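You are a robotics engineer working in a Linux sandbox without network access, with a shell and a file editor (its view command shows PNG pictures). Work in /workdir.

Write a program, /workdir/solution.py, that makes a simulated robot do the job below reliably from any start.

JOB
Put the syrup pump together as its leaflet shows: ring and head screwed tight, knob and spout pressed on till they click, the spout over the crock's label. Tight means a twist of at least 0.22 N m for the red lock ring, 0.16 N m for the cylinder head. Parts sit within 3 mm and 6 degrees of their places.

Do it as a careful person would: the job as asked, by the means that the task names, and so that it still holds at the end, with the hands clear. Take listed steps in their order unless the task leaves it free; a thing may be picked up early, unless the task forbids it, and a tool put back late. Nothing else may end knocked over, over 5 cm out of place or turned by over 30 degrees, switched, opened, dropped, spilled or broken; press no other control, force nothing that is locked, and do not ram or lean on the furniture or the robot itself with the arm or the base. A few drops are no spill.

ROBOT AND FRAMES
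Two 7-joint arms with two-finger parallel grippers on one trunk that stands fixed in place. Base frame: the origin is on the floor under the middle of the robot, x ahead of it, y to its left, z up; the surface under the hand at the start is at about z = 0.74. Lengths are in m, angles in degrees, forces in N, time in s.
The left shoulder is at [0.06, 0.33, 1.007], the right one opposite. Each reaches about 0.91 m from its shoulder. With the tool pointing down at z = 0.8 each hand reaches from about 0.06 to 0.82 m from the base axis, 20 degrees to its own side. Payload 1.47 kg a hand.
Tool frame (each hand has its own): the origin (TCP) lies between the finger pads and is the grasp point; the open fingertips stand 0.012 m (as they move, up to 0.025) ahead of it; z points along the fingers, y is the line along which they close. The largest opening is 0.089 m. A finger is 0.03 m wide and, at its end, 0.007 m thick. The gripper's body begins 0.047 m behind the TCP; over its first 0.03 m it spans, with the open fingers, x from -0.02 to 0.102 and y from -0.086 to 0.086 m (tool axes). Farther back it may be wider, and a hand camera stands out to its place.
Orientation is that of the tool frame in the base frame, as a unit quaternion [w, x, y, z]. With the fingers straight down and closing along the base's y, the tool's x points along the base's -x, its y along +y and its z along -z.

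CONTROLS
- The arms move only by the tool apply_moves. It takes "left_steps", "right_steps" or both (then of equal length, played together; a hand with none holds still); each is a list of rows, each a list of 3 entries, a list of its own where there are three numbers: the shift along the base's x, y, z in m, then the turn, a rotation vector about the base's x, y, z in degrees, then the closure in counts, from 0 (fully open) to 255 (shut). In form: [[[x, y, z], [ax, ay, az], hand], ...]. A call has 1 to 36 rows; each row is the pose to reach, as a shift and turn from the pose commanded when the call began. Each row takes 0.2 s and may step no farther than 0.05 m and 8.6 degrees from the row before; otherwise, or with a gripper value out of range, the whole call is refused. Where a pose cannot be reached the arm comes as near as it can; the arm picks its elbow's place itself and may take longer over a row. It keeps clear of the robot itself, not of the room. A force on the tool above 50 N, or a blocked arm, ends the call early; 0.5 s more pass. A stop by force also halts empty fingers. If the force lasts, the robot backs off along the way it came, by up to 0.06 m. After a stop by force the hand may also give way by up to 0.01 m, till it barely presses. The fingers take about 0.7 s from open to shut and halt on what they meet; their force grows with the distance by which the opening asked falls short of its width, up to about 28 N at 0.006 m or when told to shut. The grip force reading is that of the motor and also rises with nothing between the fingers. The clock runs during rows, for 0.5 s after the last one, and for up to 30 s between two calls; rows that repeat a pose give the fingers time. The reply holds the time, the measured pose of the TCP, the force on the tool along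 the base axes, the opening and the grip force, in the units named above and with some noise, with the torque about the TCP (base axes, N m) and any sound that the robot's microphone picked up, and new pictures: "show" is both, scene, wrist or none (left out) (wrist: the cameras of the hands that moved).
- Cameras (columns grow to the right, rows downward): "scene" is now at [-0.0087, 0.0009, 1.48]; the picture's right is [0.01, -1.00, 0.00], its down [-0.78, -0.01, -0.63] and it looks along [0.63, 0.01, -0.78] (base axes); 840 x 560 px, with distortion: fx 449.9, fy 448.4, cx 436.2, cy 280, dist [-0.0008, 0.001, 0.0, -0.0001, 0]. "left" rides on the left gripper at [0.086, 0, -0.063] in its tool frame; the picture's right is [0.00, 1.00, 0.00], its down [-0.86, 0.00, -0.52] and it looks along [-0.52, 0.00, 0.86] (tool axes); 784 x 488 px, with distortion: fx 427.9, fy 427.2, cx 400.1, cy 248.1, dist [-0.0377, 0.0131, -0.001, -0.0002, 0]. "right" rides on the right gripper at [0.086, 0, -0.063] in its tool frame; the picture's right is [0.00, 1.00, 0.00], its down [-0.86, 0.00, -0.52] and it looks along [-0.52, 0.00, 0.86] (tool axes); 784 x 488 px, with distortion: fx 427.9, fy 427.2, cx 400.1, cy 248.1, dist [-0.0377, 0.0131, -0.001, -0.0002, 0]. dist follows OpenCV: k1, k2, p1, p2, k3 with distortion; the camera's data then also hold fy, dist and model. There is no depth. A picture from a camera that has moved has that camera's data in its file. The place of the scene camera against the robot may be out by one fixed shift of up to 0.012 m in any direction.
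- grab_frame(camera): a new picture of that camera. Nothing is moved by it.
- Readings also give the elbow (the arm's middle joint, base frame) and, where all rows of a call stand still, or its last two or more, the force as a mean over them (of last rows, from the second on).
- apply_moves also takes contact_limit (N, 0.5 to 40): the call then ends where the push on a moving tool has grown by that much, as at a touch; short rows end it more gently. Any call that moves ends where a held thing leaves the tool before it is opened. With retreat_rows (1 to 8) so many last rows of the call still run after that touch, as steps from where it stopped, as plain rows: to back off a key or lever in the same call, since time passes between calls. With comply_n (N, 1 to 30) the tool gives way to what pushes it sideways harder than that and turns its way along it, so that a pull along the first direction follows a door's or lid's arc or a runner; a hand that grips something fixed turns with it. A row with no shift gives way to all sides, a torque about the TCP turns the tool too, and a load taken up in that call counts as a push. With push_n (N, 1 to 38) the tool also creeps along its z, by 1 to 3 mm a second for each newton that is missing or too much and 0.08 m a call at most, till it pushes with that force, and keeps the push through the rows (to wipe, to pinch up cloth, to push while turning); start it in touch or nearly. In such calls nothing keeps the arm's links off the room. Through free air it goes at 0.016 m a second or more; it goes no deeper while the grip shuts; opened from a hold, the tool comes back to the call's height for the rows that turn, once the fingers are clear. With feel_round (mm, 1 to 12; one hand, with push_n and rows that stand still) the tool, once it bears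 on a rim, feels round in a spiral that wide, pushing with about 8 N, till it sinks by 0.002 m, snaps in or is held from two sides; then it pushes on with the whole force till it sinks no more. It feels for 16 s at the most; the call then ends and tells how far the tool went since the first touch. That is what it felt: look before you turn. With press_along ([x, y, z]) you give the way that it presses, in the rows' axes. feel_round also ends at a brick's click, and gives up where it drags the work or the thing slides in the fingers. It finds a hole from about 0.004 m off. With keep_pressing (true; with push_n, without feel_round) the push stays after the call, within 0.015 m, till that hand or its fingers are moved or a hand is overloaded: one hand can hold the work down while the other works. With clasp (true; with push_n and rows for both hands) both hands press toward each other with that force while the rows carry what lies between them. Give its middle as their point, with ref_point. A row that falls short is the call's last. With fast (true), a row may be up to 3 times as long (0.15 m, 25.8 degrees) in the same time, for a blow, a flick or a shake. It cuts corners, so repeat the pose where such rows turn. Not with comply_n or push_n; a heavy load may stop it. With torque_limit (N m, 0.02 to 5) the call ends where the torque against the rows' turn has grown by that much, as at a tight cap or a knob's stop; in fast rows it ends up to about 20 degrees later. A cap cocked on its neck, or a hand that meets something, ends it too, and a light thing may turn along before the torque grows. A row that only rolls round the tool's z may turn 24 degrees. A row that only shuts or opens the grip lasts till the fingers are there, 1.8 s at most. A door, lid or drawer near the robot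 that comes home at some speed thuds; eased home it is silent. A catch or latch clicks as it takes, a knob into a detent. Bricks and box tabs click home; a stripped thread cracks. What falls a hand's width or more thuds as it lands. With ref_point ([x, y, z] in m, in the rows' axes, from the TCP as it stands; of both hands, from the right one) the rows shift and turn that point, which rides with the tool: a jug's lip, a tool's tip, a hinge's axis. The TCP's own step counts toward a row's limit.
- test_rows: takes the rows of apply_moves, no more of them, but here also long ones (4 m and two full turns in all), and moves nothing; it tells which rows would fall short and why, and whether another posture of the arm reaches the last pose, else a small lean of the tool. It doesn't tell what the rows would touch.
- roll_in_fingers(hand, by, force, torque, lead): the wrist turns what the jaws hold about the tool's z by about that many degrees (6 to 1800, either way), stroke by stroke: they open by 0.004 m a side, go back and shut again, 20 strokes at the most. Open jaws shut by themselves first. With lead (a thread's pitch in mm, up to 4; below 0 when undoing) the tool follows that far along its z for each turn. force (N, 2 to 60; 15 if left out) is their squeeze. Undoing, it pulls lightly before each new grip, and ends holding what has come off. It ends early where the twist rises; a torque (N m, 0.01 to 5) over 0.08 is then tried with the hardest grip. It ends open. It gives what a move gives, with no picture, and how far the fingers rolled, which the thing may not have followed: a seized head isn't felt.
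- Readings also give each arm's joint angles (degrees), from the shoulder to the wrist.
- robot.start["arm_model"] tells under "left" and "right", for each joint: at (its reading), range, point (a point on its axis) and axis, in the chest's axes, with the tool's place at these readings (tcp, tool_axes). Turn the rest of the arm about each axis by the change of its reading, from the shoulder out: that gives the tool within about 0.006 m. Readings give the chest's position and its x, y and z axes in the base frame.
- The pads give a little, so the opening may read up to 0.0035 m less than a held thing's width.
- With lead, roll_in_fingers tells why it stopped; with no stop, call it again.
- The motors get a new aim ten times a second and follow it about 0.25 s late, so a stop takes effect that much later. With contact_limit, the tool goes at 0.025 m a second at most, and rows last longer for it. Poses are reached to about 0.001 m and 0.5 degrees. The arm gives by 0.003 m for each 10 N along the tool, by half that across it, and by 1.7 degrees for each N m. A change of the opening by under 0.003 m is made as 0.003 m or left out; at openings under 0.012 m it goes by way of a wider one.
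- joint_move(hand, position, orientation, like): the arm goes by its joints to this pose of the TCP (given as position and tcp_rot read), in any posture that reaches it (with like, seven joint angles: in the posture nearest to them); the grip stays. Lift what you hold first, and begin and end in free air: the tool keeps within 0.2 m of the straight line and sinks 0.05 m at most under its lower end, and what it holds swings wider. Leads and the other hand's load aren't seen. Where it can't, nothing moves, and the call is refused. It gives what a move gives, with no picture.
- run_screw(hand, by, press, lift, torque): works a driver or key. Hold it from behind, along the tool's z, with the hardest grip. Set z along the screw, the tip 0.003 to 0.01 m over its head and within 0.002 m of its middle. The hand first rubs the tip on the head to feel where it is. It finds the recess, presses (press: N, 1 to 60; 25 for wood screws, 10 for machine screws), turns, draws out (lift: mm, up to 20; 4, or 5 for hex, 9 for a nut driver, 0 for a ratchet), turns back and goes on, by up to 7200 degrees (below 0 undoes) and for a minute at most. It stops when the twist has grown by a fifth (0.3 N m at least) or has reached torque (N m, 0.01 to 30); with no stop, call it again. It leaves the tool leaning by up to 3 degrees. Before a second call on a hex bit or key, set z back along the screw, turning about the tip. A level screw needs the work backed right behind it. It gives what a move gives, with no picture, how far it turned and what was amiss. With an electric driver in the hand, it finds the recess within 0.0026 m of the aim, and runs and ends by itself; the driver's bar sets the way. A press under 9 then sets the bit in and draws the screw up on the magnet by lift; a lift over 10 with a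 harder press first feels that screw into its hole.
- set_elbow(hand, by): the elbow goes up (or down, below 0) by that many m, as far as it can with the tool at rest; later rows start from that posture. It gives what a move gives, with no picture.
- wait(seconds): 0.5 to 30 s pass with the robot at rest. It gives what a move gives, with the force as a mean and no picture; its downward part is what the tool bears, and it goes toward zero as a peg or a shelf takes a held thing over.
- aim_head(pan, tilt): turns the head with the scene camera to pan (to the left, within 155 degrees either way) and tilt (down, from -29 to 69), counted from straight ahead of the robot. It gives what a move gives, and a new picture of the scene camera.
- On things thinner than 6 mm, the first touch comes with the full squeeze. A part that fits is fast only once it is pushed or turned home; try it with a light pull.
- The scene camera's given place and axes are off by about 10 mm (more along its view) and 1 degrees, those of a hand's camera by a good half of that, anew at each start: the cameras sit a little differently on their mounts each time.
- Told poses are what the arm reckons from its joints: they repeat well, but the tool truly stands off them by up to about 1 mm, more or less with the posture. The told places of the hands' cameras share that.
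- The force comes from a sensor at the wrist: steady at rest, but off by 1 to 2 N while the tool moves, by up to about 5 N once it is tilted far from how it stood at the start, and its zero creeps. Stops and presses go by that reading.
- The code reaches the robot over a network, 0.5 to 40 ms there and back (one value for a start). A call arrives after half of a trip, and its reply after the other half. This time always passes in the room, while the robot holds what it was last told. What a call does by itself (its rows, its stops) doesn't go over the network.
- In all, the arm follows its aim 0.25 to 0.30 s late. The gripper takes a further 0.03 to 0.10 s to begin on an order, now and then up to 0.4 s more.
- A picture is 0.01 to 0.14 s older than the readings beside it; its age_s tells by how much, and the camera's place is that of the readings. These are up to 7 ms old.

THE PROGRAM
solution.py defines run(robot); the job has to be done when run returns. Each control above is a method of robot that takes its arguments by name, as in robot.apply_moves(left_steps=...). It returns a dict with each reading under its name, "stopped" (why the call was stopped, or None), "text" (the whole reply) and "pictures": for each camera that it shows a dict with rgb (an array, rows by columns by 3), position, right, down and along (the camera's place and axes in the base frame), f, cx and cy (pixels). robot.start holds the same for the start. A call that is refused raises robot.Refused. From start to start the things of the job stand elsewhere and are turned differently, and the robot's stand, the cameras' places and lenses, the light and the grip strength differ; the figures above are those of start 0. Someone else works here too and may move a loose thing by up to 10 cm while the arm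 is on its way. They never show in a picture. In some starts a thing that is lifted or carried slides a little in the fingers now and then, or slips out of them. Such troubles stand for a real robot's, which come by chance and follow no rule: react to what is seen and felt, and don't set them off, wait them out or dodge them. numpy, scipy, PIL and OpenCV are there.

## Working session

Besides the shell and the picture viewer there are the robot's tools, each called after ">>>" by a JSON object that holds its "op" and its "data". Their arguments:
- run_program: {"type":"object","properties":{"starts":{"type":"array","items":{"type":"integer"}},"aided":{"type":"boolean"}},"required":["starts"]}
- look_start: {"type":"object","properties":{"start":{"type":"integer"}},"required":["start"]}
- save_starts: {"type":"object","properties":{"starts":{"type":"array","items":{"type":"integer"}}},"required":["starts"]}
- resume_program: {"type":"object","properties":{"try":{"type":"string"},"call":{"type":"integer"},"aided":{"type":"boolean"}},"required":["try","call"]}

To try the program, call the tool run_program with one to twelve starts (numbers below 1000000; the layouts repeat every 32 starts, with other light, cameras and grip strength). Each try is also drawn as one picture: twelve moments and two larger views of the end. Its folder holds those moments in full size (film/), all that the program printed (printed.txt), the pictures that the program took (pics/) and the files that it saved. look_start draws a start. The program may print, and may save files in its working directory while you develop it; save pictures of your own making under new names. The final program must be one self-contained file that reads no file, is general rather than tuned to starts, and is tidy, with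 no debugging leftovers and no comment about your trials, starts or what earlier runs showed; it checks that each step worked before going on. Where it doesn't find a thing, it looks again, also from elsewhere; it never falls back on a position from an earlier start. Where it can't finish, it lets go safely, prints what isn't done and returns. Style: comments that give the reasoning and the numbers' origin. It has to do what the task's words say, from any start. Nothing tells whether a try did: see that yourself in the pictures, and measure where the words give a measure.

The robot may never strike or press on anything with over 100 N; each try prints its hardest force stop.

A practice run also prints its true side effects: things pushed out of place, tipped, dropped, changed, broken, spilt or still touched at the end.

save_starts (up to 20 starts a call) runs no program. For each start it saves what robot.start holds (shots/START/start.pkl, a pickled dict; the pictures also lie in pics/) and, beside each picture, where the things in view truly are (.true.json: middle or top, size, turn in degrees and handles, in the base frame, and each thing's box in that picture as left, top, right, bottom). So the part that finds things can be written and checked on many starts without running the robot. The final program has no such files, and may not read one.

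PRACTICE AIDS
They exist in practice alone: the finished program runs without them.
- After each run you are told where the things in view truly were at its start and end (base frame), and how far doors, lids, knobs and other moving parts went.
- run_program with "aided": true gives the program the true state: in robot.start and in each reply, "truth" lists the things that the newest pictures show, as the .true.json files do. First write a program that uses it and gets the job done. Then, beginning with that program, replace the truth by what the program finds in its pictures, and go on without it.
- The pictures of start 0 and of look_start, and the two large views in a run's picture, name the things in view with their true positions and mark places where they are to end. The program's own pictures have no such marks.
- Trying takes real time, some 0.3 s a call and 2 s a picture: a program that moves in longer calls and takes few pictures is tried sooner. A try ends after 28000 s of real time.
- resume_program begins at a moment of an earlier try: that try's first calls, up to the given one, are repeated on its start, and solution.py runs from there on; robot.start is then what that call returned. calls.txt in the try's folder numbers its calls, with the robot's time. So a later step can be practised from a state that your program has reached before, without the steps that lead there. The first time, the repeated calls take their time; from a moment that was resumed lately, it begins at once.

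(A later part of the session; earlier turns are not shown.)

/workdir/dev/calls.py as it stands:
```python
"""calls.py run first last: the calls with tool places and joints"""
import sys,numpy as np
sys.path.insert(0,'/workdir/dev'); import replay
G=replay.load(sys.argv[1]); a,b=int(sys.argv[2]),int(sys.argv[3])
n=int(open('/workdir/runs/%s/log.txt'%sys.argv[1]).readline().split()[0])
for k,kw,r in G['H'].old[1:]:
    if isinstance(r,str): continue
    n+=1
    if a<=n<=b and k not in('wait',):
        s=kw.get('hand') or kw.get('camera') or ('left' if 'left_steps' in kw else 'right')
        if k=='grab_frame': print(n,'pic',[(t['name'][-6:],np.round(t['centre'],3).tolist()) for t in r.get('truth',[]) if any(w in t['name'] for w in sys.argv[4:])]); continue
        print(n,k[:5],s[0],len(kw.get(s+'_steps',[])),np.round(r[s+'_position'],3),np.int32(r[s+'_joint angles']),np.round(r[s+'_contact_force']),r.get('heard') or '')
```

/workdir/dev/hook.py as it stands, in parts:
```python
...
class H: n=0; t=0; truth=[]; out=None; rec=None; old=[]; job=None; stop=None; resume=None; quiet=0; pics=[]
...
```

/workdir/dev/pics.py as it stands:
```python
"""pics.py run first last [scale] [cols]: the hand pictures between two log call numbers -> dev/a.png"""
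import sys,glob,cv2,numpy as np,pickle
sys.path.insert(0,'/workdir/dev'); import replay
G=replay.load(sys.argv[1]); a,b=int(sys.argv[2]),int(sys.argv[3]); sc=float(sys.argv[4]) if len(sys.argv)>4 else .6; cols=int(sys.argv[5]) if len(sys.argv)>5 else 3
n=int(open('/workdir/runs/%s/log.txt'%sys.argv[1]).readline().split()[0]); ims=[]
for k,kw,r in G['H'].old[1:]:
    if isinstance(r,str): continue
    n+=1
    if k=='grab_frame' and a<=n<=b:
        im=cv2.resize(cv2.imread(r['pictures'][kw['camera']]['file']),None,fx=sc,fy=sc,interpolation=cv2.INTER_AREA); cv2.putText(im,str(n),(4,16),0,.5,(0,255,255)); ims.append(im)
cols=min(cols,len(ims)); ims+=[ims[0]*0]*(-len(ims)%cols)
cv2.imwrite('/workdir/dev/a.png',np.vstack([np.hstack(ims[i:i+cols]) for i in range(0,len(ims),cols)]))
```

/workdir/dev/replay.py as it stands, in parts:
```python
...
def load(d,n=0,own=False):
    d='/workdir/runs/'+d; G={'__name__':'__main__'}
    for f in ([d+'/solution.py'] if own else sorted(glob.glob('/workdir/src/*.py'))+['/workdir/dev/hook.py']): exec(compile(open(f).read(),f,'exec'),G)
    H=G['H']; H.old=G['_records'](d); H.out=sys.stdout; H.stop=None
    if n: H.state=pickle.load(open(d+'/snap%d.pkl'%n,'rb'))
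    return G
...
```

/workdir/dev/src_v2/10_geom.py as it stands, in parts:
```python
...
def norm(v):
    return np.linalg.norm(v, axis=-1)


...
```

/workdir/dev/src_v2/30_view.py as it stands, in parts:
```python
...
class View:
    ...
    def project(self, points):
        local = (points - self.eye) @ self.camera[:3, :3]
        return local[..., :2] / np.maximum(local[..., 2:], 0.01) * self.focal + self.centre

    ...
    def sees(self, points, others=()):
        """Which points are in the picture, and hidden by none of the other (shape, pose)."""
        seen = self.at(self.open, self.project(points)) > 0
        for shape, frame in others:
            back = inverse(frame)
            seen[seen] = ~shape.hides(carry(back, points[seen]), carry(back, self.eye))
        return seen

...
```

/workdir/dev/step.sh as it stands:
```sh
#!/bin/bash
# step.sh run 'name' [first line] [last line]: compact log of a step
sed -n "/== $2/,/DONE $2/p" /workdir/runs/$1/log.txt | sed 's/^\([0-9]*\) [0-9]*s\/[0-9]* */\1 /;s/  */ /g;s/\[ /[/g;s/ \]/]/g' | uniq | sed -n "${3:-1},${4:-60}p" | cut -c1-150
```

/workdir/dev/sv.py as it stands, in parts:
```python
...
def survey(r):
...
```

View /workdir/dev/a.png

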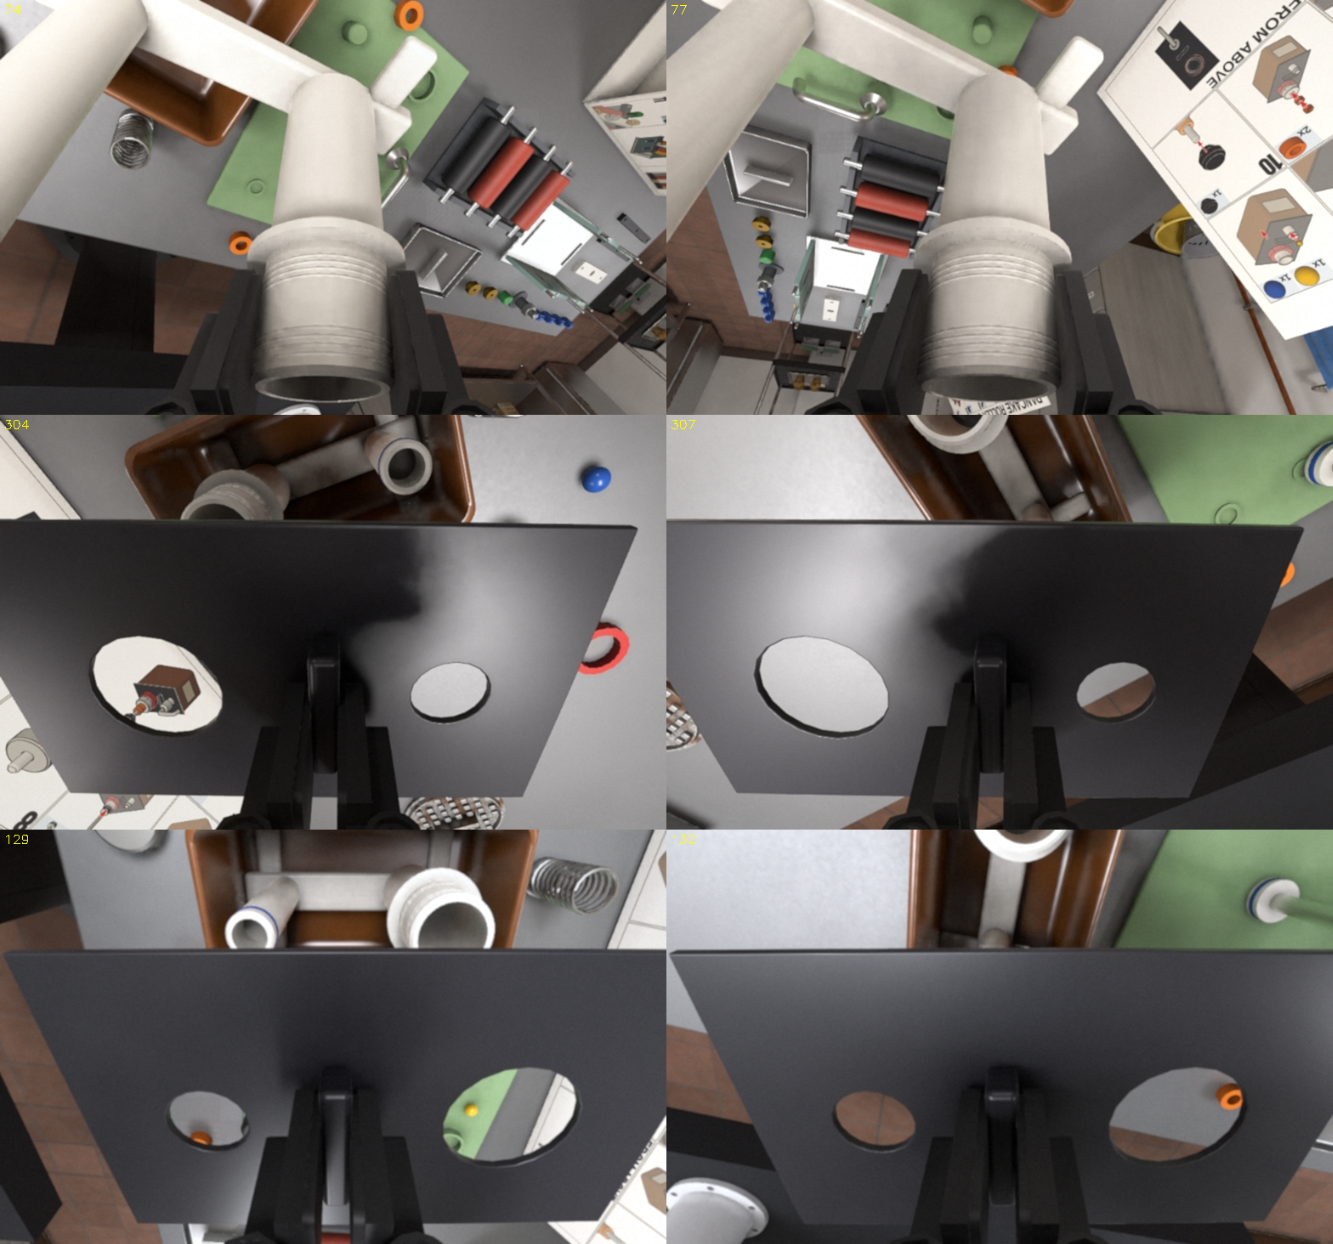

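```bash
cd /workdir && dev/step.sh 030_start42 'pump body' 1 48; cat > dev/track.py <<'E'
"""track.py run 'truth name': calls at which the thing's true pose changed"""
import sys; sys.path.insert(0,'/workdir/dev'); import replay, numpy as np
for run in sys.argv[2:]:
    G=replay.load(run); n=0; last=None; out=[]
    for k,kw,r in G['H'].old:
        if isinstance(r,str): continue
        for t in r.get('truth') or []:
            if t['name']==sys.argv[1]:
                v=np.r_[np.array(t['centre'])*1e3,t['yaw'],t['tilt']]
                if last is None or abs(v-last).max()>2.5: out.append('%d:%s'%(n,','.join('%d'%x for x in v))); last=v
        n+=1
    print(run,' '.join(out[:14]))
E
python dev/track.py 'syrup crock' 030_start34 030_start36 030_start40 030_start42; grep -E "^[0-9]+ [0-9s/]+ ==" runs/030_start34/log.txt | awk '{printf "%s %s; ",$1,$4}'
```

```text
54 == pump body
54 plan w38 2.5 left pad[0. 0. 12.] pick hd99 ln15 place hd106 ln15
62 measure pump body m0.42 [0.674 0.227 0.805] hd174.7 ln0.0 err[0. -0.1 0.5] true hd175 ln0
62 plan w38 1.8 left pad[0. 0. 12.] pick hd100 ln15 place hd106 ln15
66 fit still_there m0.48 [-0. -0.2 0.1] [0. 0.1 -0.]
67 touches take False [-0.2 -0.3 0.5] [-0.4 0.5 0.3]
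69 taken w 0.0375 28.3
76 fit check_hold m0.38 [0. 0.1 -0.] [0.1 0. 0.1]
76 fit check_hold m0.42 [-0.2 0.3 -0.4] [0.4 -0. -0.1]
76 hold [0.605 0.08 0.98] hd102.0 ln18.9 err[-0.8 -0.4 -0.1] true hd105 ln19
76 measure crock m0.20 [0.631 0.061 0.789] hd-179.3 ln0.0 err[-1.1 -1.5 -0.6] true hd-179 ln0
76 find crock m0.21 [0.633 0.061 0.785] hd-179.2 ln0.0 err[1.1 -1. -4.9] true hd-179 ln0
78 touches aim False [-0.5 -0.1 0.7] [-0.4 0.4 -2.4]
80 fit check_hold m0.42 [-0. -0. 0.] [-0. 0. 0.]
80 fit check_hold m0.43 [0. -0.1 0.2] [-0.2 0. 0.2]
80 hold [0.631 0.06 0.916] hd-179.4 ln0.3 err[-0.1 -0.2 -0.3] true hd-180 ln0
80 fit still_there m0.64 [0.1 -0.1 0.2] [0.9 0. -0.7]
84 touches ease_into_crock False [0.4 -0. -0.2] [-0.2 0.4 -2.3]
87 touches ease_into_crock True [-8.1 0.4 9.7] [0.8 1.7 0.]
90 fit check_hold m0.15 [-0. 0. 0.] [-0. 0. -0.]
90 fit check_hold m0.46 [-0.7 -1.5 -0.2] [0.4 -0.1 -0.1]
90 hold [0.623 0.059 0.932] hd-178.8 ln3.9 err[0.4 0.2 0.1] true hd-179 ln4
94 touches ease_into_crock False [-0.1 -0.5 -0.5] [-0.3 0.7 -2.6]
99 touches ease_into_crock True [-3.8 1.1 10.2] [0.7 1.7 -0.1]
102 fit check_hold m0.18 [-0. -0. 0.] [-0. 0. -0.]
102 fit check_hold m0.46 [-0.2 -1.2 -0.2] [0.1 -0. -0.]
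102 hold [0.626 0.058 0.935] hd-179.2 ln1.9 err[-0.2 -0.2 -0.3] true hd-179 ln2
106 touches ease_into_crock False [-0.6 -0.4 1.] [-0.9 0.2 -0.6]
111 touches ease_into_crock True [-5.9 -0.3 8.5] [1. 0.1 1.1]
114 fit check_hold m0.09 [0. -0. -0.] [0. -0. 0.]
114 fit check_hold m0.41 [-0.3 5.2 -1.6] [-0.9 0. 0.3]
114 hold [0.621 0.064 0.935] hd-177.5 ln4.8 err[-0. 0.1 -0.7] true hd-178 ln5
118 touches ease_into_crock False [0.2 0.3 -0.5] [-0.4 0.6 -2.5]
122 touches ease_into_crock True [-7.4 -1. 10.1] [0.2 0.4 0.]
125 fit check_hold m0.44 [0. -0. -0.] [-0. -0. 0.]
125 fit check_hold m0.44 [-0. -0. -0.1] [0. -0. -0.]
125 hold [0.622 0.059 0.934] hd-177.8 ln1.7 err[0.5 -0.8 -0.5] true hd-178 ln2
129 touches ease_into_crock False [0.2 -0.8 0.2] [-0.5 0.6 -2.6]
134 touches ease_into_crock True [-5.6 0.3 10.8] [-0.5 0.9 0.5]
137 fit check_hold m0.18 [-0. -0. -0.] [-0.1 0. -0.]
137 fit check_hold m0.44 [-0.1 -0.9 -0.4] [0.1 0. -0.]
137 hold [0.624 0.059 0.934] hd-179.9 ln1.5 err[0. 0.1 -0.3] true hd-180 ln2
141 touches ease_into_crock False [0.5 -0.4 0.] [-0.4 0.7 -2.6]
146 touches ease_into_crock True [-5.3 -0.3 10.6] [0. 1.1 0.3]
149 fit check_hold m0.28 [0. -0.1 -0.1] [-0.1 -0. 0.]
149 fit check_hold m0.45 [-0.1 -0.6 -0.1] [0.1 -0. -0.1]
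149 hold [0.625 0.058 0.935] hd180.0 ln1.5 err[-0.1 -0.3 -0.5] true hd-180 ln1
155 touches ease_into_crock False [0.2 -0.9 1.6] [0. -0.2 -0.1]
030_start34 0:518,-29,790,-92,0 749:520,-44,790,-82,0
030_start36 0:613,67,790,-89,0 499:612,64,790,-88,0 584:577,63,790,-90,0
030_start40 0:659,147,790,-88,0 300:624,149,790,-89,0
030_start42 0:632,62,790,-89,0 88:629,61,790,-89,0 109:625,60,790,-88,0 158:624,55,790,-87,0 423:622,77,790,-89,0
0 survey; 50 label; 54 pump; 108 pump; 153 cover; 219 lock; 323 small; 358 large; 400 spring; 438 plunger; 480 cylinder; 588 collar; 630 collar; 670 knob; 734 spout; 845 parking; 
```

```bash
cd /workdir && for r in runs/02[789]_* runs/030_*; do echo -n "$(basename $r): "; awk '/==/{n=$4 substr($5,1,1)} /touches (ease_into_crock|feel_into) True/{c[n]++} END{for(k in c) printf "%s=%d ",k,c[k]; print ""}' $r/log.txt; done; python dev/calls.py 030_start34 734 752 "syrup crock" | cut -c1-200;  dev/step.sh 030_start34 spout 1 70
```

```text
027_start0: plunger=1 
027_start12: 
027_start13: plunger=1 
028_start11: 
028_start12: 
028_start18: 
028_start20: spring=8 
028_start23: 
028_start28: 
028_start30: 
029_start12: 
029_start18: 
029_start23: cylinderh=1 
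029_start28: pumpb=1 
029_start30: 
030_start33: 
030_start34: cover=3 
030_start36: pumpb=1 
030_start37: 
030_start38: 
030_start39: 
030_start40: spring=7 
030_start41: 
030_start42: pumpb=7 
030_start46: spring=2 
030_start47: pumpb=1 
030_start60: 
734 pic [(' crock', [0.517, -0.029, 0.79])]
735 apply r 1 [ 0.558 -0.032  1.059] [34 21 -5 73  1 84 73] [ 0. -0. -0.] 
736 joint r 0 [ 0.444 -0.024  1.06 ] [ 43  -6   0 111 -12  64  91] [ 0. -1. -0.] 
737 apply r 6 [ 0.444 -0.024  0.956] [ 42  -2   0 124 -14  48  95] [ 0. -1. -0.] 
739 pic [(' crock', [0.517, -0.029, 0.79])]
740 apply r 10 [ 0.444 -0.024  0.956] [ 42  -2   0 124 -14  48  15] [ 0. -1. -0.] 
742 pic [(' crock', [0.517, -0.029, 0.79])]
743 apply r 1 [ 0.444 -0.024  0.956] [ 42  -2   0 124 -14  48  15] [ 0. -1. -0.] 
744 apply r 5 [ 0.466 -0.026  0.924] [ 40   3   0 124 -15  43  54] [ 0. -1. -1.] 
746 pic [(' crock', [0.517, -0.029, 0.79])]
747 apply r 15 [ 0.465 -0.025  0.879] [ 40   7   0 127 -17  36  57] [ 0. -1. -0.] 
748 apply r 1 [ 0.465 -0.026  0.879] [ 40   7   0 127 -17  36  57] [ 0. -1. -0.] 
749 apply r 7 [ 0.47  -0.052  0.879] [ 34   3   0 133  -5  28  13] [ 2. -3. -0.] 
750 apply r 1 [ 0.47  -0.052  0.879] [ 33   3   0 133  -5  28  13] [-0. -1. -0.] 
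751 apply r 4 [ 0.462 -0.055  0.913] [ 33  -1   1 133  -4  34  12] [ 0. -1. -1.] 
752 apply r 3 [ 0.462 -0.056  0.943] [ 33  -4   1 130  -3  39  11] [-0. -0. -0.] 
734 == spout
734 plan none
734 bearing w22 6.0 right pad[-0. 0. 13.] pick hd-4 ln15 place hd-4 ln15
734 plan none
734 plan w30 21.7 right pad[-12. -0. 18.] pick hd13 ln3 place hd-63 ln105
734 bearing w22 6.0 right pad[-0. 0. 13.] pick hd-4 ln15 place hd-4 ln15
742 measure crock m0.47 [0.518 -0.03 0.79] hd176.1 ln0.2 err[1.1 -0.6 -0.3] true hd178 ln0
742 fit inspect m0.56 [0.2 -0.2 -0.] [0.1 0. -0.4]
742 evidence 1.00
746 fit still_there m0.58 [-0.2 -0.2 -0.2] [0.3 -0.1 -0.5]
747 touches reach_for False [-0.1 0.2 0.1] [0.2 -0.9 -0.3]
752 plan w30 21.3 right pad[-12. -0. 18.] pick hd13 ln3 place hd-63 ln105
761 measure spout m0.58 [0.684 -0.113 0.752] hd103.7 ln108.0 err[-2.2 0.1 -0.3] true hd-76 ln108
761 plan w30 21.4 right pad[-12. -0. 18.] pick hd14 ln3 place hd-63 ln105
765 fit still_there m0.52 [0.1 -0.1 -0.2] [-0.2 0. -1.]
766 touches take False [-0.1 0.3 0.2] [-0.2 -0.2 0.]
768 taken w 0.0296 28.3
776 fit check_hold m0.44 [0. -0. -0.] [0.1 0.1 0.2]
776 fit check_hold m0.64 [0.3 0.4 0.4] [-0.5 -0.1 1.2]
776 hold [0.469 -0.117 0.922] hd-154.8 ln41.6 err[-0.4 -0.6 -0.8] true hd-155 ln42
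776 measure crock m0.09 [0.515 -0.029 0.79] hd-154.4 ln0.4 err[-4.5 15. 0.] true hd-172 ln0
776 find crock m0.29 [0.599 -0.031 0.79] hd8.3 ln0.0 err[79.4 13.3 0.5] true hd-172 ln0
791 find crock m0.47 [0.52 -0.043 0.789] hd-171.2 ln0.0 err[0.3 0.9 -1.1] true hd-172 ln0
792 REFUSED joint_move it found no way there; nothing moved
800 fit check_hold m0.64 [0. 0. -0.] [-0. 0. -0.]
800 fit check_hold m0.64 [0. -0.1 -0.] [-0.2 0. 0.1]
800 hold [0.447 -0.113 0.923] hd-171.4 ln42.0 err[-0.6 0. -1.4] true hd-172 ln42
800 measure crock m0.43 [0.52 -0.042 0.79] hd-171.3 ln0.0 err[0.3 1.6 0.5] true hd-172 ln0
800 fit opening_for m0.66 [-0. -0. -0.] [-0. -0.3 0.3]
804 touches aim False [0.7 0.6 0.9] [-0.9 0.1 1.]
806 fit check_hold m0.60 [0. 0. 0.] [-0. 0. 0.]
806 fit check_hold m0.61 [0.2 -0.1 0.2] [-0.1 0. 0.1]
806 hold [0.44 -0.054 0.912] hd-171.3 ln0.3 err[-0.4 0.6 -1.8] true hd-172 ln0
806 fit still_there m0.50 [0.5 0.1 0.5] [0.3 -0.1 0.6]
810 touches feel_into False [-0.4 0.2 -0.] [-1.2 -0.2 0.6]
811 touches put_on False [0.1 0.1 0.5] [-1.2 0. 0.7]
814 bearing w12 1.0 right pad[0. 0. 15.] pick hd9 ln0 place hd9 ln0
823 measure crock m0.45 [0.52 -0.043 0.79] hd-170.9 ln0.0 err[-0.1 0.7 -0.2] true hd-172 ln0
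823 fit inspect m0.56 [0.8 -4.2 0.3] [-1.8 -0.7 -3.6]
823 evidence 1.00
827 fit still_there m0.56 [-0.1 -0. 0.] [-0. -0.2 -0.3]
828 touches reach_for False [0.4 -0.2 -0.] [-0.1 -0.2 -0.2]
831 push 14 [0.473 -0.05 0.908] [-2. -2.6 13.8]
832 push 20 [0.473 -0.051 0.905] [-0.9 -1.7 16.3]
833 push 26 [0.473 -0.051 0.905] [-4.4 -3.3 25.8]
834 HEARD snap
834 push 32 [0.473 -0.051 0.904] [-5.6 -5.3 32.3]
835 STOP stopped in row 3 (right hand): the held thing left the tool; the commanded pose is now the measured one
845 measure crock m0.50 [0.519 -0.044 0.79] hd-170.5 ln0.0 err[-1.3 0. -0.3] true hd-172 ln0
845 fit inspect m0.61 [-0.1 0.3 3.2] [0.3 -1.9 -0.6]
845 evidence 1.00
845 DONE spout [0.438 -0.057 0.884] hd-170.5 ln0.0 err[-1.5 1.5 -0.8] true hd-167 ln0
```

```bash
cd /workdir && grep -E "plunger m" runs/030_start46/log.txt | sed 's/^\([0-9]*\) [0-9]*s\/[0-9]* */\1 /;s/  */ /g;s/\[ /[/g;s/ \]/]/g' | cut -c1-110 | head -14; dev/step.sh 030_start60 plunger 1 14; dev/step.sh 030_start37 knob 22 60; cat src/35_search.py
```

```text
50 find plunger m0.31 [0.787 -0.214 0.787] hd1.2 ln29.5 err[200.5 72.4 7.2] true hd-50 ln51
386 measure plunger m0.15 [0.79 -0.214 0.785] hd2.0 ln29.3 err[203.5 72.1 5.4] true hd-50 ln51
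386 find plunger m0.21 [0.815 -0.141 0.767] hd-87.5 ln81.3 err[228.5 144.6 -13.3] true hd-50 ln51
395 find plunger m0.25 [0.586 -0.286 0.776] hd-90.4 ln52.4 err[-0.9 -0.1 -4.] true hd-50 ln51
404 find plunger m0.23 [0.661 -0.398 0.783] hd-42.7 ln42.1 err[74. -112.3 3.3] true hd-50 ln51
415 find plunger m0.34 [0.796 -0.213 0.788] hd1.3 ln28.8 err[209.4 73.2 8.1] true hd-50 ln51
422 measure plunger m0.17 [0.799 -0.211 0.784] hd-0.5 ln28.6 err[211.8 75.3 4.2] true hd-50 ln51
422 find plunger m0.21 [0.817 -0.235 0.789] hd-11.2 ln37.4 err[229.8 50.8 8.9] true hd-50 ln51
431 find plunger m0.22 [0.598 -0.27 0.793] hd-61.4 ln24.5 err[10.9 16.3 12.5] true hd-50 ln51
440 find plunger m0.22 [0.661 -0.398 0.784] hd-42.7 ln41.6 err[74.4 -112.4 3.6] true hd-50 ln51
451 find plunger m0.27 [0.589 -0.285 0.779] hd-88.8 ln50.7 err[1.9 1.4 -0.7] true hd-50 ln51
460 find plunger m0.21 [0.816 0.21 0.789] hd-44.8 ln16.9 err[229.2 495.7 9.4] true hd-50 ln51
471 find plunger m0.18 [0.759 -0.017 0.755] hd-90.5 ln93.1 err[171.5 268.7 -24.8] true hd-50 ln51
480 find plunger m0.26 [0.572 -0.271 0.784] hd-150.0 ln41.6 err[-14.9 15.5 3.7] true hd-50 ln51
358 == plunger
358 plan none
358 bearing w22 6.4 left pad[-0. 0. 14.] pick hd8 ln22 place hd8 ln22
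358 plan none
358 plan w12 1.0 left pad[-0. 0. 13.] pick hd-30 ln7 place hd-22 ln7
358 plan none
358 plan w12 1.0 left pad[-0. 0. 13.] pick hd-30 ln7 place hd-22 ln7
358 plan none
358 plan w12 1.0 left pad[-0. 0. 13.] pick hd-30 ln7 place hd-22 ln7
358 plan none
358 plan w12 1.0 left pad[-0. 0. 13.] pick hd-30 ln7 place hd-22 ln7
358 plan none
358 plan w12 1.0 left pad[-0. 0. 13.] pick hd-30 ln7 place hd-22 ln7
358 plan none
659 fit inspect m0.55 [0. 0.3 0.] [0. 0. -2.]
659 evidence 1.00
663 fit still_there m0.45 [-0. 0.1 0.1] [0.3 0.1 -0.2]
664 touches reach_for False [-0. -0.1 0.8] [-0.4 0.5 1.]
665 push 14 [0.615 0.01 0.976] [-2.6 -1.2 15.1]
666 STOP stopped in row 3 (right hand): the force on the tool passed its limit at 50 N (the readings are from after the stop); the commanded pose is n
666 HEARD snap
666 TROUBLE knob stopped in row 3 (right hand): the force on the tool passed its limit at 50 N (the readings are from after the stop); the commanded p
683 find crock m0.44 [0.571 0.01 0.788] hd177.9 ln0.0 err[1.3 1. -2.2] true hd-180 ln0
683 == knob
689 measure crock m0.44 [0.572 0.01 0.789] hd177.9 ln0.0 err[1.6 1.1 -1.4] true hd-180 ln0
689 fit inspect m0.56 [0.1 -0. 0.] [0.1 0. -1.4]
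689 evidence 1.00
689 DONE knob [0.612 0.009 0.937] hd177.9 ln0.0 err[-0.3 0.7 -0.5] true hd53 ln0
# ---------------------------------------------------------------------------------------------
# Finding things whose place isn't known
# ---------------------------------------------------------------------------------------------

TABLE = 0.74

# Colours as ranges of hue (degrees), saturation and brightness (the table's is 1).
RED = (-20, 14), (0.28, 1), (0.3, 9)
ORANGE = (14, 40), (0.4, 1), (0.45, 9)
BROWN = (10, 36), (0.35, 1), (0.1, 1.6)
YELLOW = (36, 66), (0.33, 1), (0.5, 9)
GREEN = (70, 140), (0.09, 1), (0.3, 9)
BLUE = (195, 245), (0.22, 1), (0.08, 9)
BLACK = (0, 360), (0, 0.25), (0, 0.72)
GREY = (0, 360), (0, 0.2), (0.35, 9)
ANY = (0, 360), (0, 1), (0, 9)


def fibonacci_sphere(count):
    height = np.linspace(-1, 1, count)
    return turn(Z, 137.5 * np.arange(count)) @ X * np.sqrt(1 - height ** 2)[:, None] \
        + np.outer(height, Z)


@lru_cache(16)
class Pattern:
    """A shape's outline as seen from all round, thinned to a few points for a quick search."""

    SIDES = fibonacci_sphere(160)
    POINTS = 32

    def __init__(self, shape):
        outlines = []
        for side in self.SIDES:
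            rows = shape.edges(shape.middle + 0.4 * side)
            run = np.cumsum(rows[:, 6] * norm(np.cross(rows[:, 3:6], side)))
            shares = (np.arange(self.POINTS) + 0.5) / self.POINTS
            outlines.append(rows[np.searchsorted(run, shares * run[-1])])
        outlines = np.array(outlines, np.float32)
        self.points, self.directions = outlines[..., :3] - shape.middle, outlines[..., 3:6]

    def offsets(self, view, middle, rotations):
        """For each rotation: the outline's pixels from the middle's, and each edge's bearing."""
        side = np.argmax((view.eye - middle) @ rotations @ self.SIDES.T, 1)
        back = np.swapaxes(rotations, 1, 2)
        points = middle + self.points[side] @ back
        pixels = view.project(points)
        run = view.project(points + self.directions[side] @ back * MM) - pixels
        bearing = np.round(np.arctan2(run[..., 0], -run[..., 1]) / np.pi * BEARINGS) % BEARINGS
        return pixels - view.project(middle), bearing.astype(np.int32)


def attitudes(shape, leans, round_part):
    """Rotations for each lean, in steps that move no point by more than 8 mm."""
    found = []
    for tilt in leans:
        swing = shape.reach * (np.sin(np.radians(abs(tilt))) if round_part else 1)
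        yaws = np.linspace(0, 360, 2 * int(np.pi * swing / (8 * MM) + 0.5) or 1, endpoint=False)
        found.append(turn(Z, yaws) @ turn(X, tilt))
    return np.concatenate(found)


def edge_votes(view, colour, scale, margin):
    """For each bearing and pixel (at half size): how clear an edge of that colour runs near by.

    Edges that cross it count against it, so that clutter doesn't match every outline. What the
    view doesn't show, and a margin round the picture, count neither for nor against.
    """
    radius = 1.5 * MM * scale
    near = cv2.dilate(view.coloured(colour), disc(2 * radius))[::2, ::2]
    votes = np.array([cv2.GaussianBlur(cv2.dilate(edges * near, disc(radius)), (0, 0), 0.8 * radius)
                      for edges in view.bearings], np.int16)
    votes -= np.roll(votes, BEARINGS // 2, 0) // 2 + 25
    votes *= view.open[::2, ::2]
    return np.pad(votes.astype(np.int8), [(0, 0), (margin, margin), (margin, margin)])


def search(part, views, ground, odds, low, high, count=10):
    """The likeliest places of a part between two corners of the table, as (votes, rough poses
    there, the likeliest first).

    The part is tried in all its attitudes on a 4 mm grid. Within a tile of the grid it looks
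    much the same, so one set of pixel offsets serves the whole tile. For any places, ground gives
    their heights and odds how much their votes count.
    """
    shape, rotations, size = part.shape, part.attitudes, 16
    lifts = -((shape.skin[::3] - shape.middle) @ rotations[:, 2].T).min(0)
    tile = np.mgrid[:size, :size, :1].reshape(3, -1).T * 4 * MM
    corners = np.mgrid[low[0]:high[0]:size * 4 * MM, low[1]:high[1]:size * 4 * MM, :1]
    cells = corners.reshape(3, -1).T[:, None] + tile
    cells[..., 2] = ground(cells) + lifts.mean()
    scores = np.zeros(cells.shape[:2] + (len(rotations),), np.int16)
    for view in views:
        shown = np.flatnonzero(view.sees(cells).any(1))
        if not len(shown):
            continue
        scales = view.scale(cells[shown].mean(1))
        margin = int(scales.max() * shape.reach) + 2
        votes = edge_votes(view, part.colour, np.median(scales), margin)
        strides = np.array(votes.strides[::-1], np.int32)
        for i in shown:
            middle = cells[i].mean(0)
            offsets, bearing = Pattern(part.sketch or shape).offsets(view, middle, rotations)
            raised = view.project(middle + np.outer(lifts - lifts.mean(), Z)) - view.project(middle)
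            offsets = np.round((offsets + raised[:, None]) / 2).astype(np.int32)
            places = np.round(view.project(cells[i]) / 2).astype(np.int32)
            inside = np.all((places >= 0) & (places < view.bearings.shape[:0:-1]), 1)
            index = np.add.outer((offsets @ strides[:2] + bearing * strides[2]).T,
                                 (places[inside] + margin) @ strides[:2])
            scores[i, inside] += votes.take(index, mode='clip').sum(0, dtype=np.int16).T
    best = (scores.max(2) * odds(cells)).ravel()
    cells, scores = cells.reshape(-1, 3), scores.reshape(-1, len(rotations))
    found = []
    while len(found) < count and best.max() > 0:
        close = np.flatnonzero(norm(cells - cells[np.argmax(best)]) < 0.3 * shape.reach + 5 * MM)
        middles = cells[close[scores[close].argmax(0)]] + np.outer(lifts - lifts.mean(), Z)
        poses = pose(rotations, middles) @ pose(place=-shape.middle)
        found.append((best.max(), poses[np.argsort(-scores[close].max(0))]))
        best[close], scores[close] = 0, 0
    return found
```

```bash
cd /workdir && python dev/pics.py 030_start46 380 415 .55 3; python dev/calls.py 030_start37 663 668; python - <<'E'
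import sys; sys.path.insert(0,'/workdir/dev'); import replay
G=replay.load('030_start37'); n=0
for k,kw,r in G['H'].old:
    if isinstance(r,str): continue
    if n in(665,666): print({a:(b if 'steps' not in a else b[0]) for a,b in kw.items()},{a:b for a,b in r.items() if a not in('truth','pictures') and 'left_' not in a and 'chest' not in a})
    n+=1
E
grep -h -A12 "touches reach_for" runs/030_start{33,36,38,39,40}/log.txt | grep -E "push [1-3][0246] |HEARD snap" | sed 's/^\([0-9]*\) [0-9]*s\/[0-9]* */\1 /;s/  */ /g' | head -50
```

```text
663 pic []
664 apply r 15 [0.614 0.01  0.978] [22 30 12 75 -7 67  7] [-0.  0.  1.] 
665 apply r 8 [0.615 0.01  0.976] [22 31 12 75 -7 66  7] [-3. -1. 15.] 
666 apply r 8 [0.615 0.01  0.976] [22 31 12 75 -7 66  7] [-0.  0.  2.] snap
667 apply r 1 [0.615 0.009 0.976] [22 31 12 75 -7 66  7] [-0. -0.  3.] 
668 apply r 4 [0.611 0.008 1.01 ] [22 29 12 72 -7 71  7] [-0.  0.  0.] 
{'right_steps': [[0.0, 0.0, 0.0], [0.0, 0.0, 0.0], 255], 'press_along': [0, 0, -1], 'push_n': 15.0} {'stopped': None, 'time_s': 1086.2, 'right_position': [0.6152, 0.01, 0.9763], 'right_tcp_rot': [-0.017, 0.969, 0.239, 0.062], 'right_contact_force': [-2.6, -1.2, 15.1], 'right_mean force': [-2.13, -0.89, 11.75], 'right_torque': [-0.14, 0.2, 0.0], 'right_width': 0.0, 'right_grip_force': 21.4, 'right_joint angles': [22.6, 31.0, 12.6, 75.7, -7.5, 66.7, 7.8], 'right_elbow': [0.2348, -0.2451, 1.232], "right joints allow a turn about the tool's z of": [180.0, -200.0], 'head pan, tilt': [10.2, 51.9]}
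{'right_steps': [[-0.0006599999999999939, -0.00051, 0.0], [0.0, 0.0, 0.0], 255], 'press_along': [0, 0, -1], 'push_n': 21.0} {'stopped': 'stopped in row 3 (right hand): the force on the tool passed its limit at 50 N (the readings are from after the stop); the commanded pose is now the measured one', 'time_s': 1087.2, 'right_position': [0.6148, 0.01, 0.9757], 'right_tcp_rot': [-0.016, 0.969, 0.239, 0.061], 'right_contact_force': [-0.5, 0.1, 2.0], 'right_mean force': [-4.2, -2.3, 20.46], 'right_torque': [-0.06, 0.01, 0.0], 'right_width': 0.0, 'right_grip_force': 22.4, 'right_joint angles': [22.7, 31.1, 12.6, 75.7, -7.6, 66.9, 7.9], 'right_elbow': [0.236, -0.2441, 1.232], "right joints allow a turn about the tool's z of": [180.0, -200.0], 'head pan, tilt': [10.2, 51.9], 'heard': 'snap', 'stops so far': '1, the hardest at 50 N', 'stopped in row 3 (right hand)': 'the force on the tool passed its limit at 50 N (the readings are from after the stop); the commanded pose is now the measured one'}
682 push 14 [0.584 0.004 0.976] [-2.3 0.7 14.8]
683 HEARD snap
683 push 20 [0.584 0.004 0.975] [-3.1 1.4 20.4]
750 push 14 [ 0.494 -0.008 0.908] [ 0.1 -2.9 14.4]
751 HEARD snap
751 push 20 [ 0.494 -0.008 0.907] [-2.1 -3.7 20.5]
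685 push 14 [0.617 0.065 0.976] [-1.9 0.5 14. ]
686 HEARD snap
686 push 20 [0.617 0.064 0.975] [-3.2 0.8 18.5]
753 push 14 [0.528 0.064 0.908] [-1.4 -3. 14.3]
754 push 20 [0.528 0.064 0.906] [-1.5 -3.1 16.5]
755 HEARD snap
755 push 26 [0.528 0.064 0.904] [-4.6 -5.9 26. ]
642 push 14 [0.631 0.152 0.976] [-0.9 0.7 13.1]
643 push 20 [0.631 0.152 0.976] [-2.5 1.3 19.3]
644 HEARD snap
644 push 26 [0.631 0.153 0.975] [-3.6 2. 25.5]
704 push 14 [0.544 0.167 0.908] [-1.7 1.8 13.4]
705 push 20 [0.544 0.167 0.908] [-3.4 1.8 20.6]
706 push 26 [0.544 0.167 0.908] [-3.1 1.5 25.4]
707 HEARD snap
707 push 32 [0.544 0.167 0.907] [-5.2 2.9 32. ]
645 push 14 [0.608 0.098 0.976] [-0.9 0.4 13.8]
646 push 20 [0.608 0.097 0.976] [-2.4 1.2 20.3]
647 HEARD snap
647 push 26 [0.608 0.097 0.975] [-2.8 1.2 26.2]
707 push 14 [0.517 0.096 0.907] [-0.8 2.1 12.3]
708 HEARD snap
708 push 20 [0.517 0.096 0.906] [-3.7 4.8 20.2]
846 push 14 [0.576 0.149 0.909] [-0.6 1.5 14.1]
847 HEARD snap
847 push 20 [0.576 0.15 0.908] [-4.8 1.2 20.9]
```

View /workdir/dev/a.png

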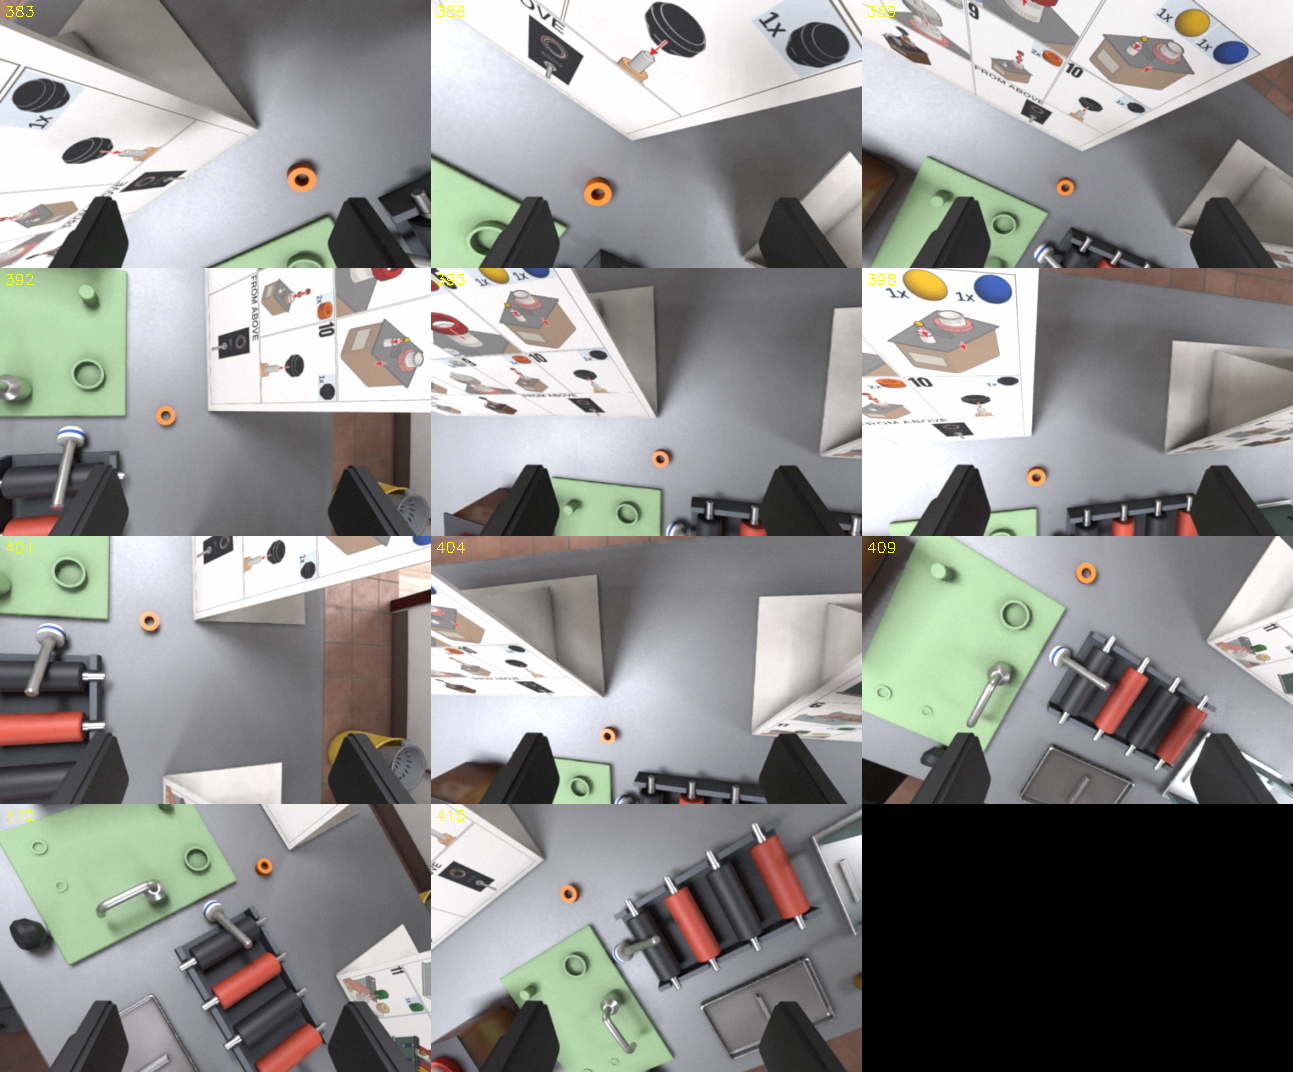

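```bash
cd /workdir && dev/step.sh 030_start40 spring 1 70 | grep -v "^[0-9]* plan\|fit still" | head -48; dev/step.sh 030_start46 spring 1 22; grep -E "^50 .* find" runs/030_start60/log.txt | sed 's/^\([0-9]*\) [0-9]*s\/[0-9]* */\1 /;s/  */ /g;s/\[ /[/g;s/ \]/]/g' | cut -c1-110
```

```text
382 == spring
390 measure spring m0.53 [0.763 -0.161 0.771] hd-90.2 ln53.7 err[-0.6 0.6 -1.3] true hd-120 ln54
395 touches take False [0.1 -0.2 0.6] [-1.6 1. 0.8]
397 taken w 0.0278 27.8
405 hold [0.637 0.12 0.981] hd-144.7 ln19.9 err[-0.7 1.6 0.5] true hd33 ln21
405 measure crock m0.43 [0.621 0.151 0.791] hd179.8 ln0.5 err[-2.6 1.8 0.6] true hd-179 ln0
405 fit opening_for m0.45 [0. 0. 1.] [0.2 0.2 -0.3]
407 touches aim False [0. -0.3 0.9] [0. 0.2 0.2]
409 hold [0.661 0.15 0.921] hd179.6 ln0.1 err[0.7 1.5 1.3] true hd0 ln3
414 touches feel_into True [-0.4 -0.5 9.2] [-0.6 -0.2 1.1]
417 hold [0.66 0.151 0.918] hd179.7 ln0.2 err[0.4 1. 0.9] true hd0 ln3
422 touches feel_into True [0. 0.1 8.7] [0.5 0.5 0.9]
425 hold [0.662 0.151 0.919] hd179.4 ln0.1 err[1.3 0.7 0.7] true hd0 ln3
430 touches feel_into True [-0.3 -0.3 9.2] [-0.2 0.3 0.7]
433 hold [0.659 0.151 0.918] hd179.9 ln0.5 err[0.7 1.1 0.5] true hd0 ln3
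438 touches feel_into True [0. -0.4 9.] [-0.3 0.1 1.2]
441 hold [0.661 0.153 0.918] hd179.6 ln0.5 err[0.7 1.3 0.5] true hd0 ln3
446 touches feel_into True [0. 0.1 9.] [-0.2 0.3 1.]
449 hold [0.659 0.149 0.918] hd179.6 ln0.1 err[0.4 1.3 0.3] true hd0 ln3
454 touches feel_into True [0.6 0.1 9.6] [-0.2 0.1 1.8]
457 hold [0.66 0.152 0.918] hd179.5 ln0.2 err[0.6 0.5 0.4] true hd0 ln3
462 touches feel_into True [0. -0.2 9.] [-0.7 0.3 1.]
465 hold [0.661 0.15 0.918] hd179.4 ln0.6 err[0.7 0.8 1.2] true hd0 ln3
469 touches feel_into False [-0.2 -0. -0.9] [-0.4 0. -0.3]
470 touches put_on False [0. 0.1 0.4] [-0.5 0.3 0.2]
477 measure crock m0.42 [0.622 0.15 0.791] hd-179.5 ln0.5 err[-1.8 0.8 0.5] true hd-179 ln0
477 fit inspect m0.43 [2.5 -0.5 -0.] [-0.9 -1.6 -0.2]
477 evidence 1.00
477 DONE spring [0.662 0.15 0.806] hd-179.5 ln0.5 err[0.1 1.2 1.1] true hd0 ln0
326 == spring
326 plan w28 1.0 left pad[0. 0. 13.] pick hd-19 ln0 place hd23 ln0
333 measure spring m0.57 [0.537 -0.121 0.783] hd-30.8 ln0.0 err[0.7 0.5 -0.2] true hd138 ln0
333 plan w28 1.1 left pad[0. 0. 13.] pick hd29 ln0 place hd-127 ln0
337 fit still_there m0.40 [-0.1 -0.1 0.] [-0.1 0.2 -0.2]
338 touches take False [0.4 0.2 -0.2] [0.2 0. -0.3]
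340 taken w 0.0277 28.4
346 hold [0.569 0.048 0.99] hd153.0 ln0.1 err[-0.2 -0.4 -1.2] true hd-39 ln0
346 measure crock m0.46 [0.529 0.052 0.789] hd173.1 ln0.1 err[1.4 1.9 -0.6] true hd175 ln0
346 fit opening_for m0.58 [0. -0. 0.8] [-0.2 0.1 -0.4]
348 touches aim False [-0.3 -0.2 0.8] [0. -0.1 -0.5]
350 hold [0.569 0.047 0.92] hd172.9 ln0.2 err[-0. -0. -1.2] true hd-19 ln0
350 fit still_there m0.44 [-0.7 -0.6 -0.9] [-0.1 -0.7 0.4]
355 touches feel_into True [-0.1 0. 7.9] [0.2 -0.2 0.]
358 hold [0.569 0.047 0.917] hd172.7 ln0.2 err[0.1 -1. -1.7] true hd-19 ln1
363 touches feel_into True [-0. -0.1 8.] [0.2 0.2 0.2]
366 hold [0.57 0.047 0.917] hd173.2 ln0.3 err[0.3 -0.7 -1.8] true hd-19 ln0
370 touches feel_into False [0.6 0.3 0.1] [0.5 -0.3 -0.9]
371 touches put_on False [0.1 0.1 -0.6] [0. -0.2 -0.8]
378 measure crock m0.47 [0.529 0.051 0.79] hd173.9 ln0.1 err[0.7 1.4 0.1] true hd175 ln0
378 fit inspect m0.46 [2.4 0.6 -0.1] [-0.1 -0.7 -0.1]
378 evidence 1.00
50 find crock m0.67 [0.68 0.004 0.791] hd-172.0 ln0.0 err[0.2 1.9 0.8] true hd8 ln0
50 find drying board m0.52 [0.616 -0.178 0.751] hd0.1 ln0.0 err[1.3 2. -2.8] true hd-180 ln0
50 find pump body m0.53 [0.632 0.143 0.805] hd-179.5 ln0.0 err[-0.5 -0.5 0.7] true hd-180 ln0
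50 find cover m0.72 [0.709 0.268 0.747] hd178.5 ln0.0 err[-1. -0.4 -0.5] true hd178 ln0
50 find lock ring m0.71 [0.486 0.049 0.746] hd-67.1 ln0.0 err[0.3 1. -0.4] true hd152 ln0
50 find small ball m0.54 [0.534 -0.148 0.755] hd0.0 ln0.0 err[0.3 1.1 0.7] true hd-89 ln0
50 find large ball m0.64 [0.532 -0.04 0.749] hd-0.1 ln0.0 err[0.6 0.7 0.2] true hd2 ln0
50 find spring m0.61 [0.468 -0.033 0.776] hd102.7 ln0.0 err[-0.3 1.5 0.6] true hd-145 ln0
50 find plunger m0.34 [0.906 -0.083 0.785] hd7.7 ln31.8 err[272.3 36.3 -9.7] true hd78 ln0
50 find cylinder head m0.62 [0.566 0.242 0.748] hd-0.4 ln0.0 err[-0.4 1.1 -0.2] true hd0 ln0
50 find collar m0.71 [0.837 -0.261 0.746] hd153.9 ln0.0 err[0.8 1.5 0.4] true hd-1 ln0
50 find collar m0.66 [0.459 -0.262 0.746] hd-62.1 ln0.0 err[-0.1 0.6 -0.] true hd82 ln0
50 find knob m0.60 [0.898 -0.147 0.754] hd-33.8 ln0.0 err[0.8 1.8 0.9] true hd111 ln0
50 find spout m0.55 [0.592 -0.244 0.774] hd180.0 ln2.8 err[0.7 1.4 -0.9] true hd-180 ln3
```

```bash
cd /workdir && export OMP_NUM_THREADS=1 OPENBLAS_NUM_THREADS=1; cat dev/sv.py; cat > /tmp/p.py <<'E'
import sys,io; sys.path.insert(0,'/workdir/dev')
import sv
ims=[]
for run in sys.argv[1:]:
    G,b,groups=sv.survey(run); globals().update(G)
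    T=[t for k,kw,r in H.old[:52] if not isinstance(r,str) for t in r.get('truth',[]) if t['name']=='plunger'][0]
    print(run,T['centre'],T['tilt'])
    c=np.array(T['centre']); row=[]
    for g in groups:
        for v in sorted(g,key=lambda v:norm(v.eye-c)-v.sees(c))[:3]:
            u=v.project(c); row.append(cv2.resize(cv2.getRectSubPix(v.rgb[:,:,::-1].copy(),(110,110),tuple(map(float,u))),None,fx=2,fy=2,interpolation=cv2.INTER_CUBIC))
    ims.append(np.hstack(row))
cv2.imwrite('/workdir/dev/a.png',np.vstack(ims))
E
python /tmp/p.py 030_start60 030_start46 030_start33 030_start38 028_start20
```

```text
"""survey(run): the survey's views of a recorded try, with its truth"""
import sys,io,os,pickle
sys.path.insert(0,'/workdir/dev'); import replay
def survey(r):
    G=replay.load(r); G['H'].out=io.StringIO(); H=G['H']; groups=[]
    link=G['Link'](type('R',(),dict(start=H.old[0][2])))
    b=G['Bench']()
    for side in('left','right'):
        arm=G['Arm'](link,side,b); shots=[]
        for k,kw,rep in H.old:
            if k=='wait': w=rep[side+'_width']
            if k=='grab_frame' and kw['camera']==side and len(shots)<6: shots.append((G['_rgb'](rep)['pictures'][side],w))
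        f='/workdir/runs/%s/cam_%s.pkl'%(r,side)
        if not os.path.exists(f): pickle.dump(G['camera_in_tool'](shots)[0],open(f,'wb'))
        arm.camera=pickle.load(open(f,'rb')); np=G['np']
        pixels = np.vstack([p['rgb'][::8, ::8].reshape(-1, 3) for p, _ in shots]); arm.grey = np.median((pixels + 1.0) / (pixels.mean(1, keepdims=True) + 1), 0)
        groups.append([arm.view(*s) for s in shots])
    H.all=pickle.load(open('/workdir/dev/truth.pkl','rb'))[int(r.split('start')[1])%32]; H.out=sys.stdout
    return G,b,groups
<function run at 0x7f8139f0e7a0> [0.634, -0.119, 0.795] 0
<function run at 0x7f8136a00040> [0.587, -0.286, 0.78] 51
<function run at 0x7f8134970860> [0.677, -0.167, 0.795] 0
<function run at 0x7f813373d9e0> [0.468, 0.051, 0.797] 6
<function run at 0x7f8132516c00> [0.433, -0.187, 0.75] 97
```

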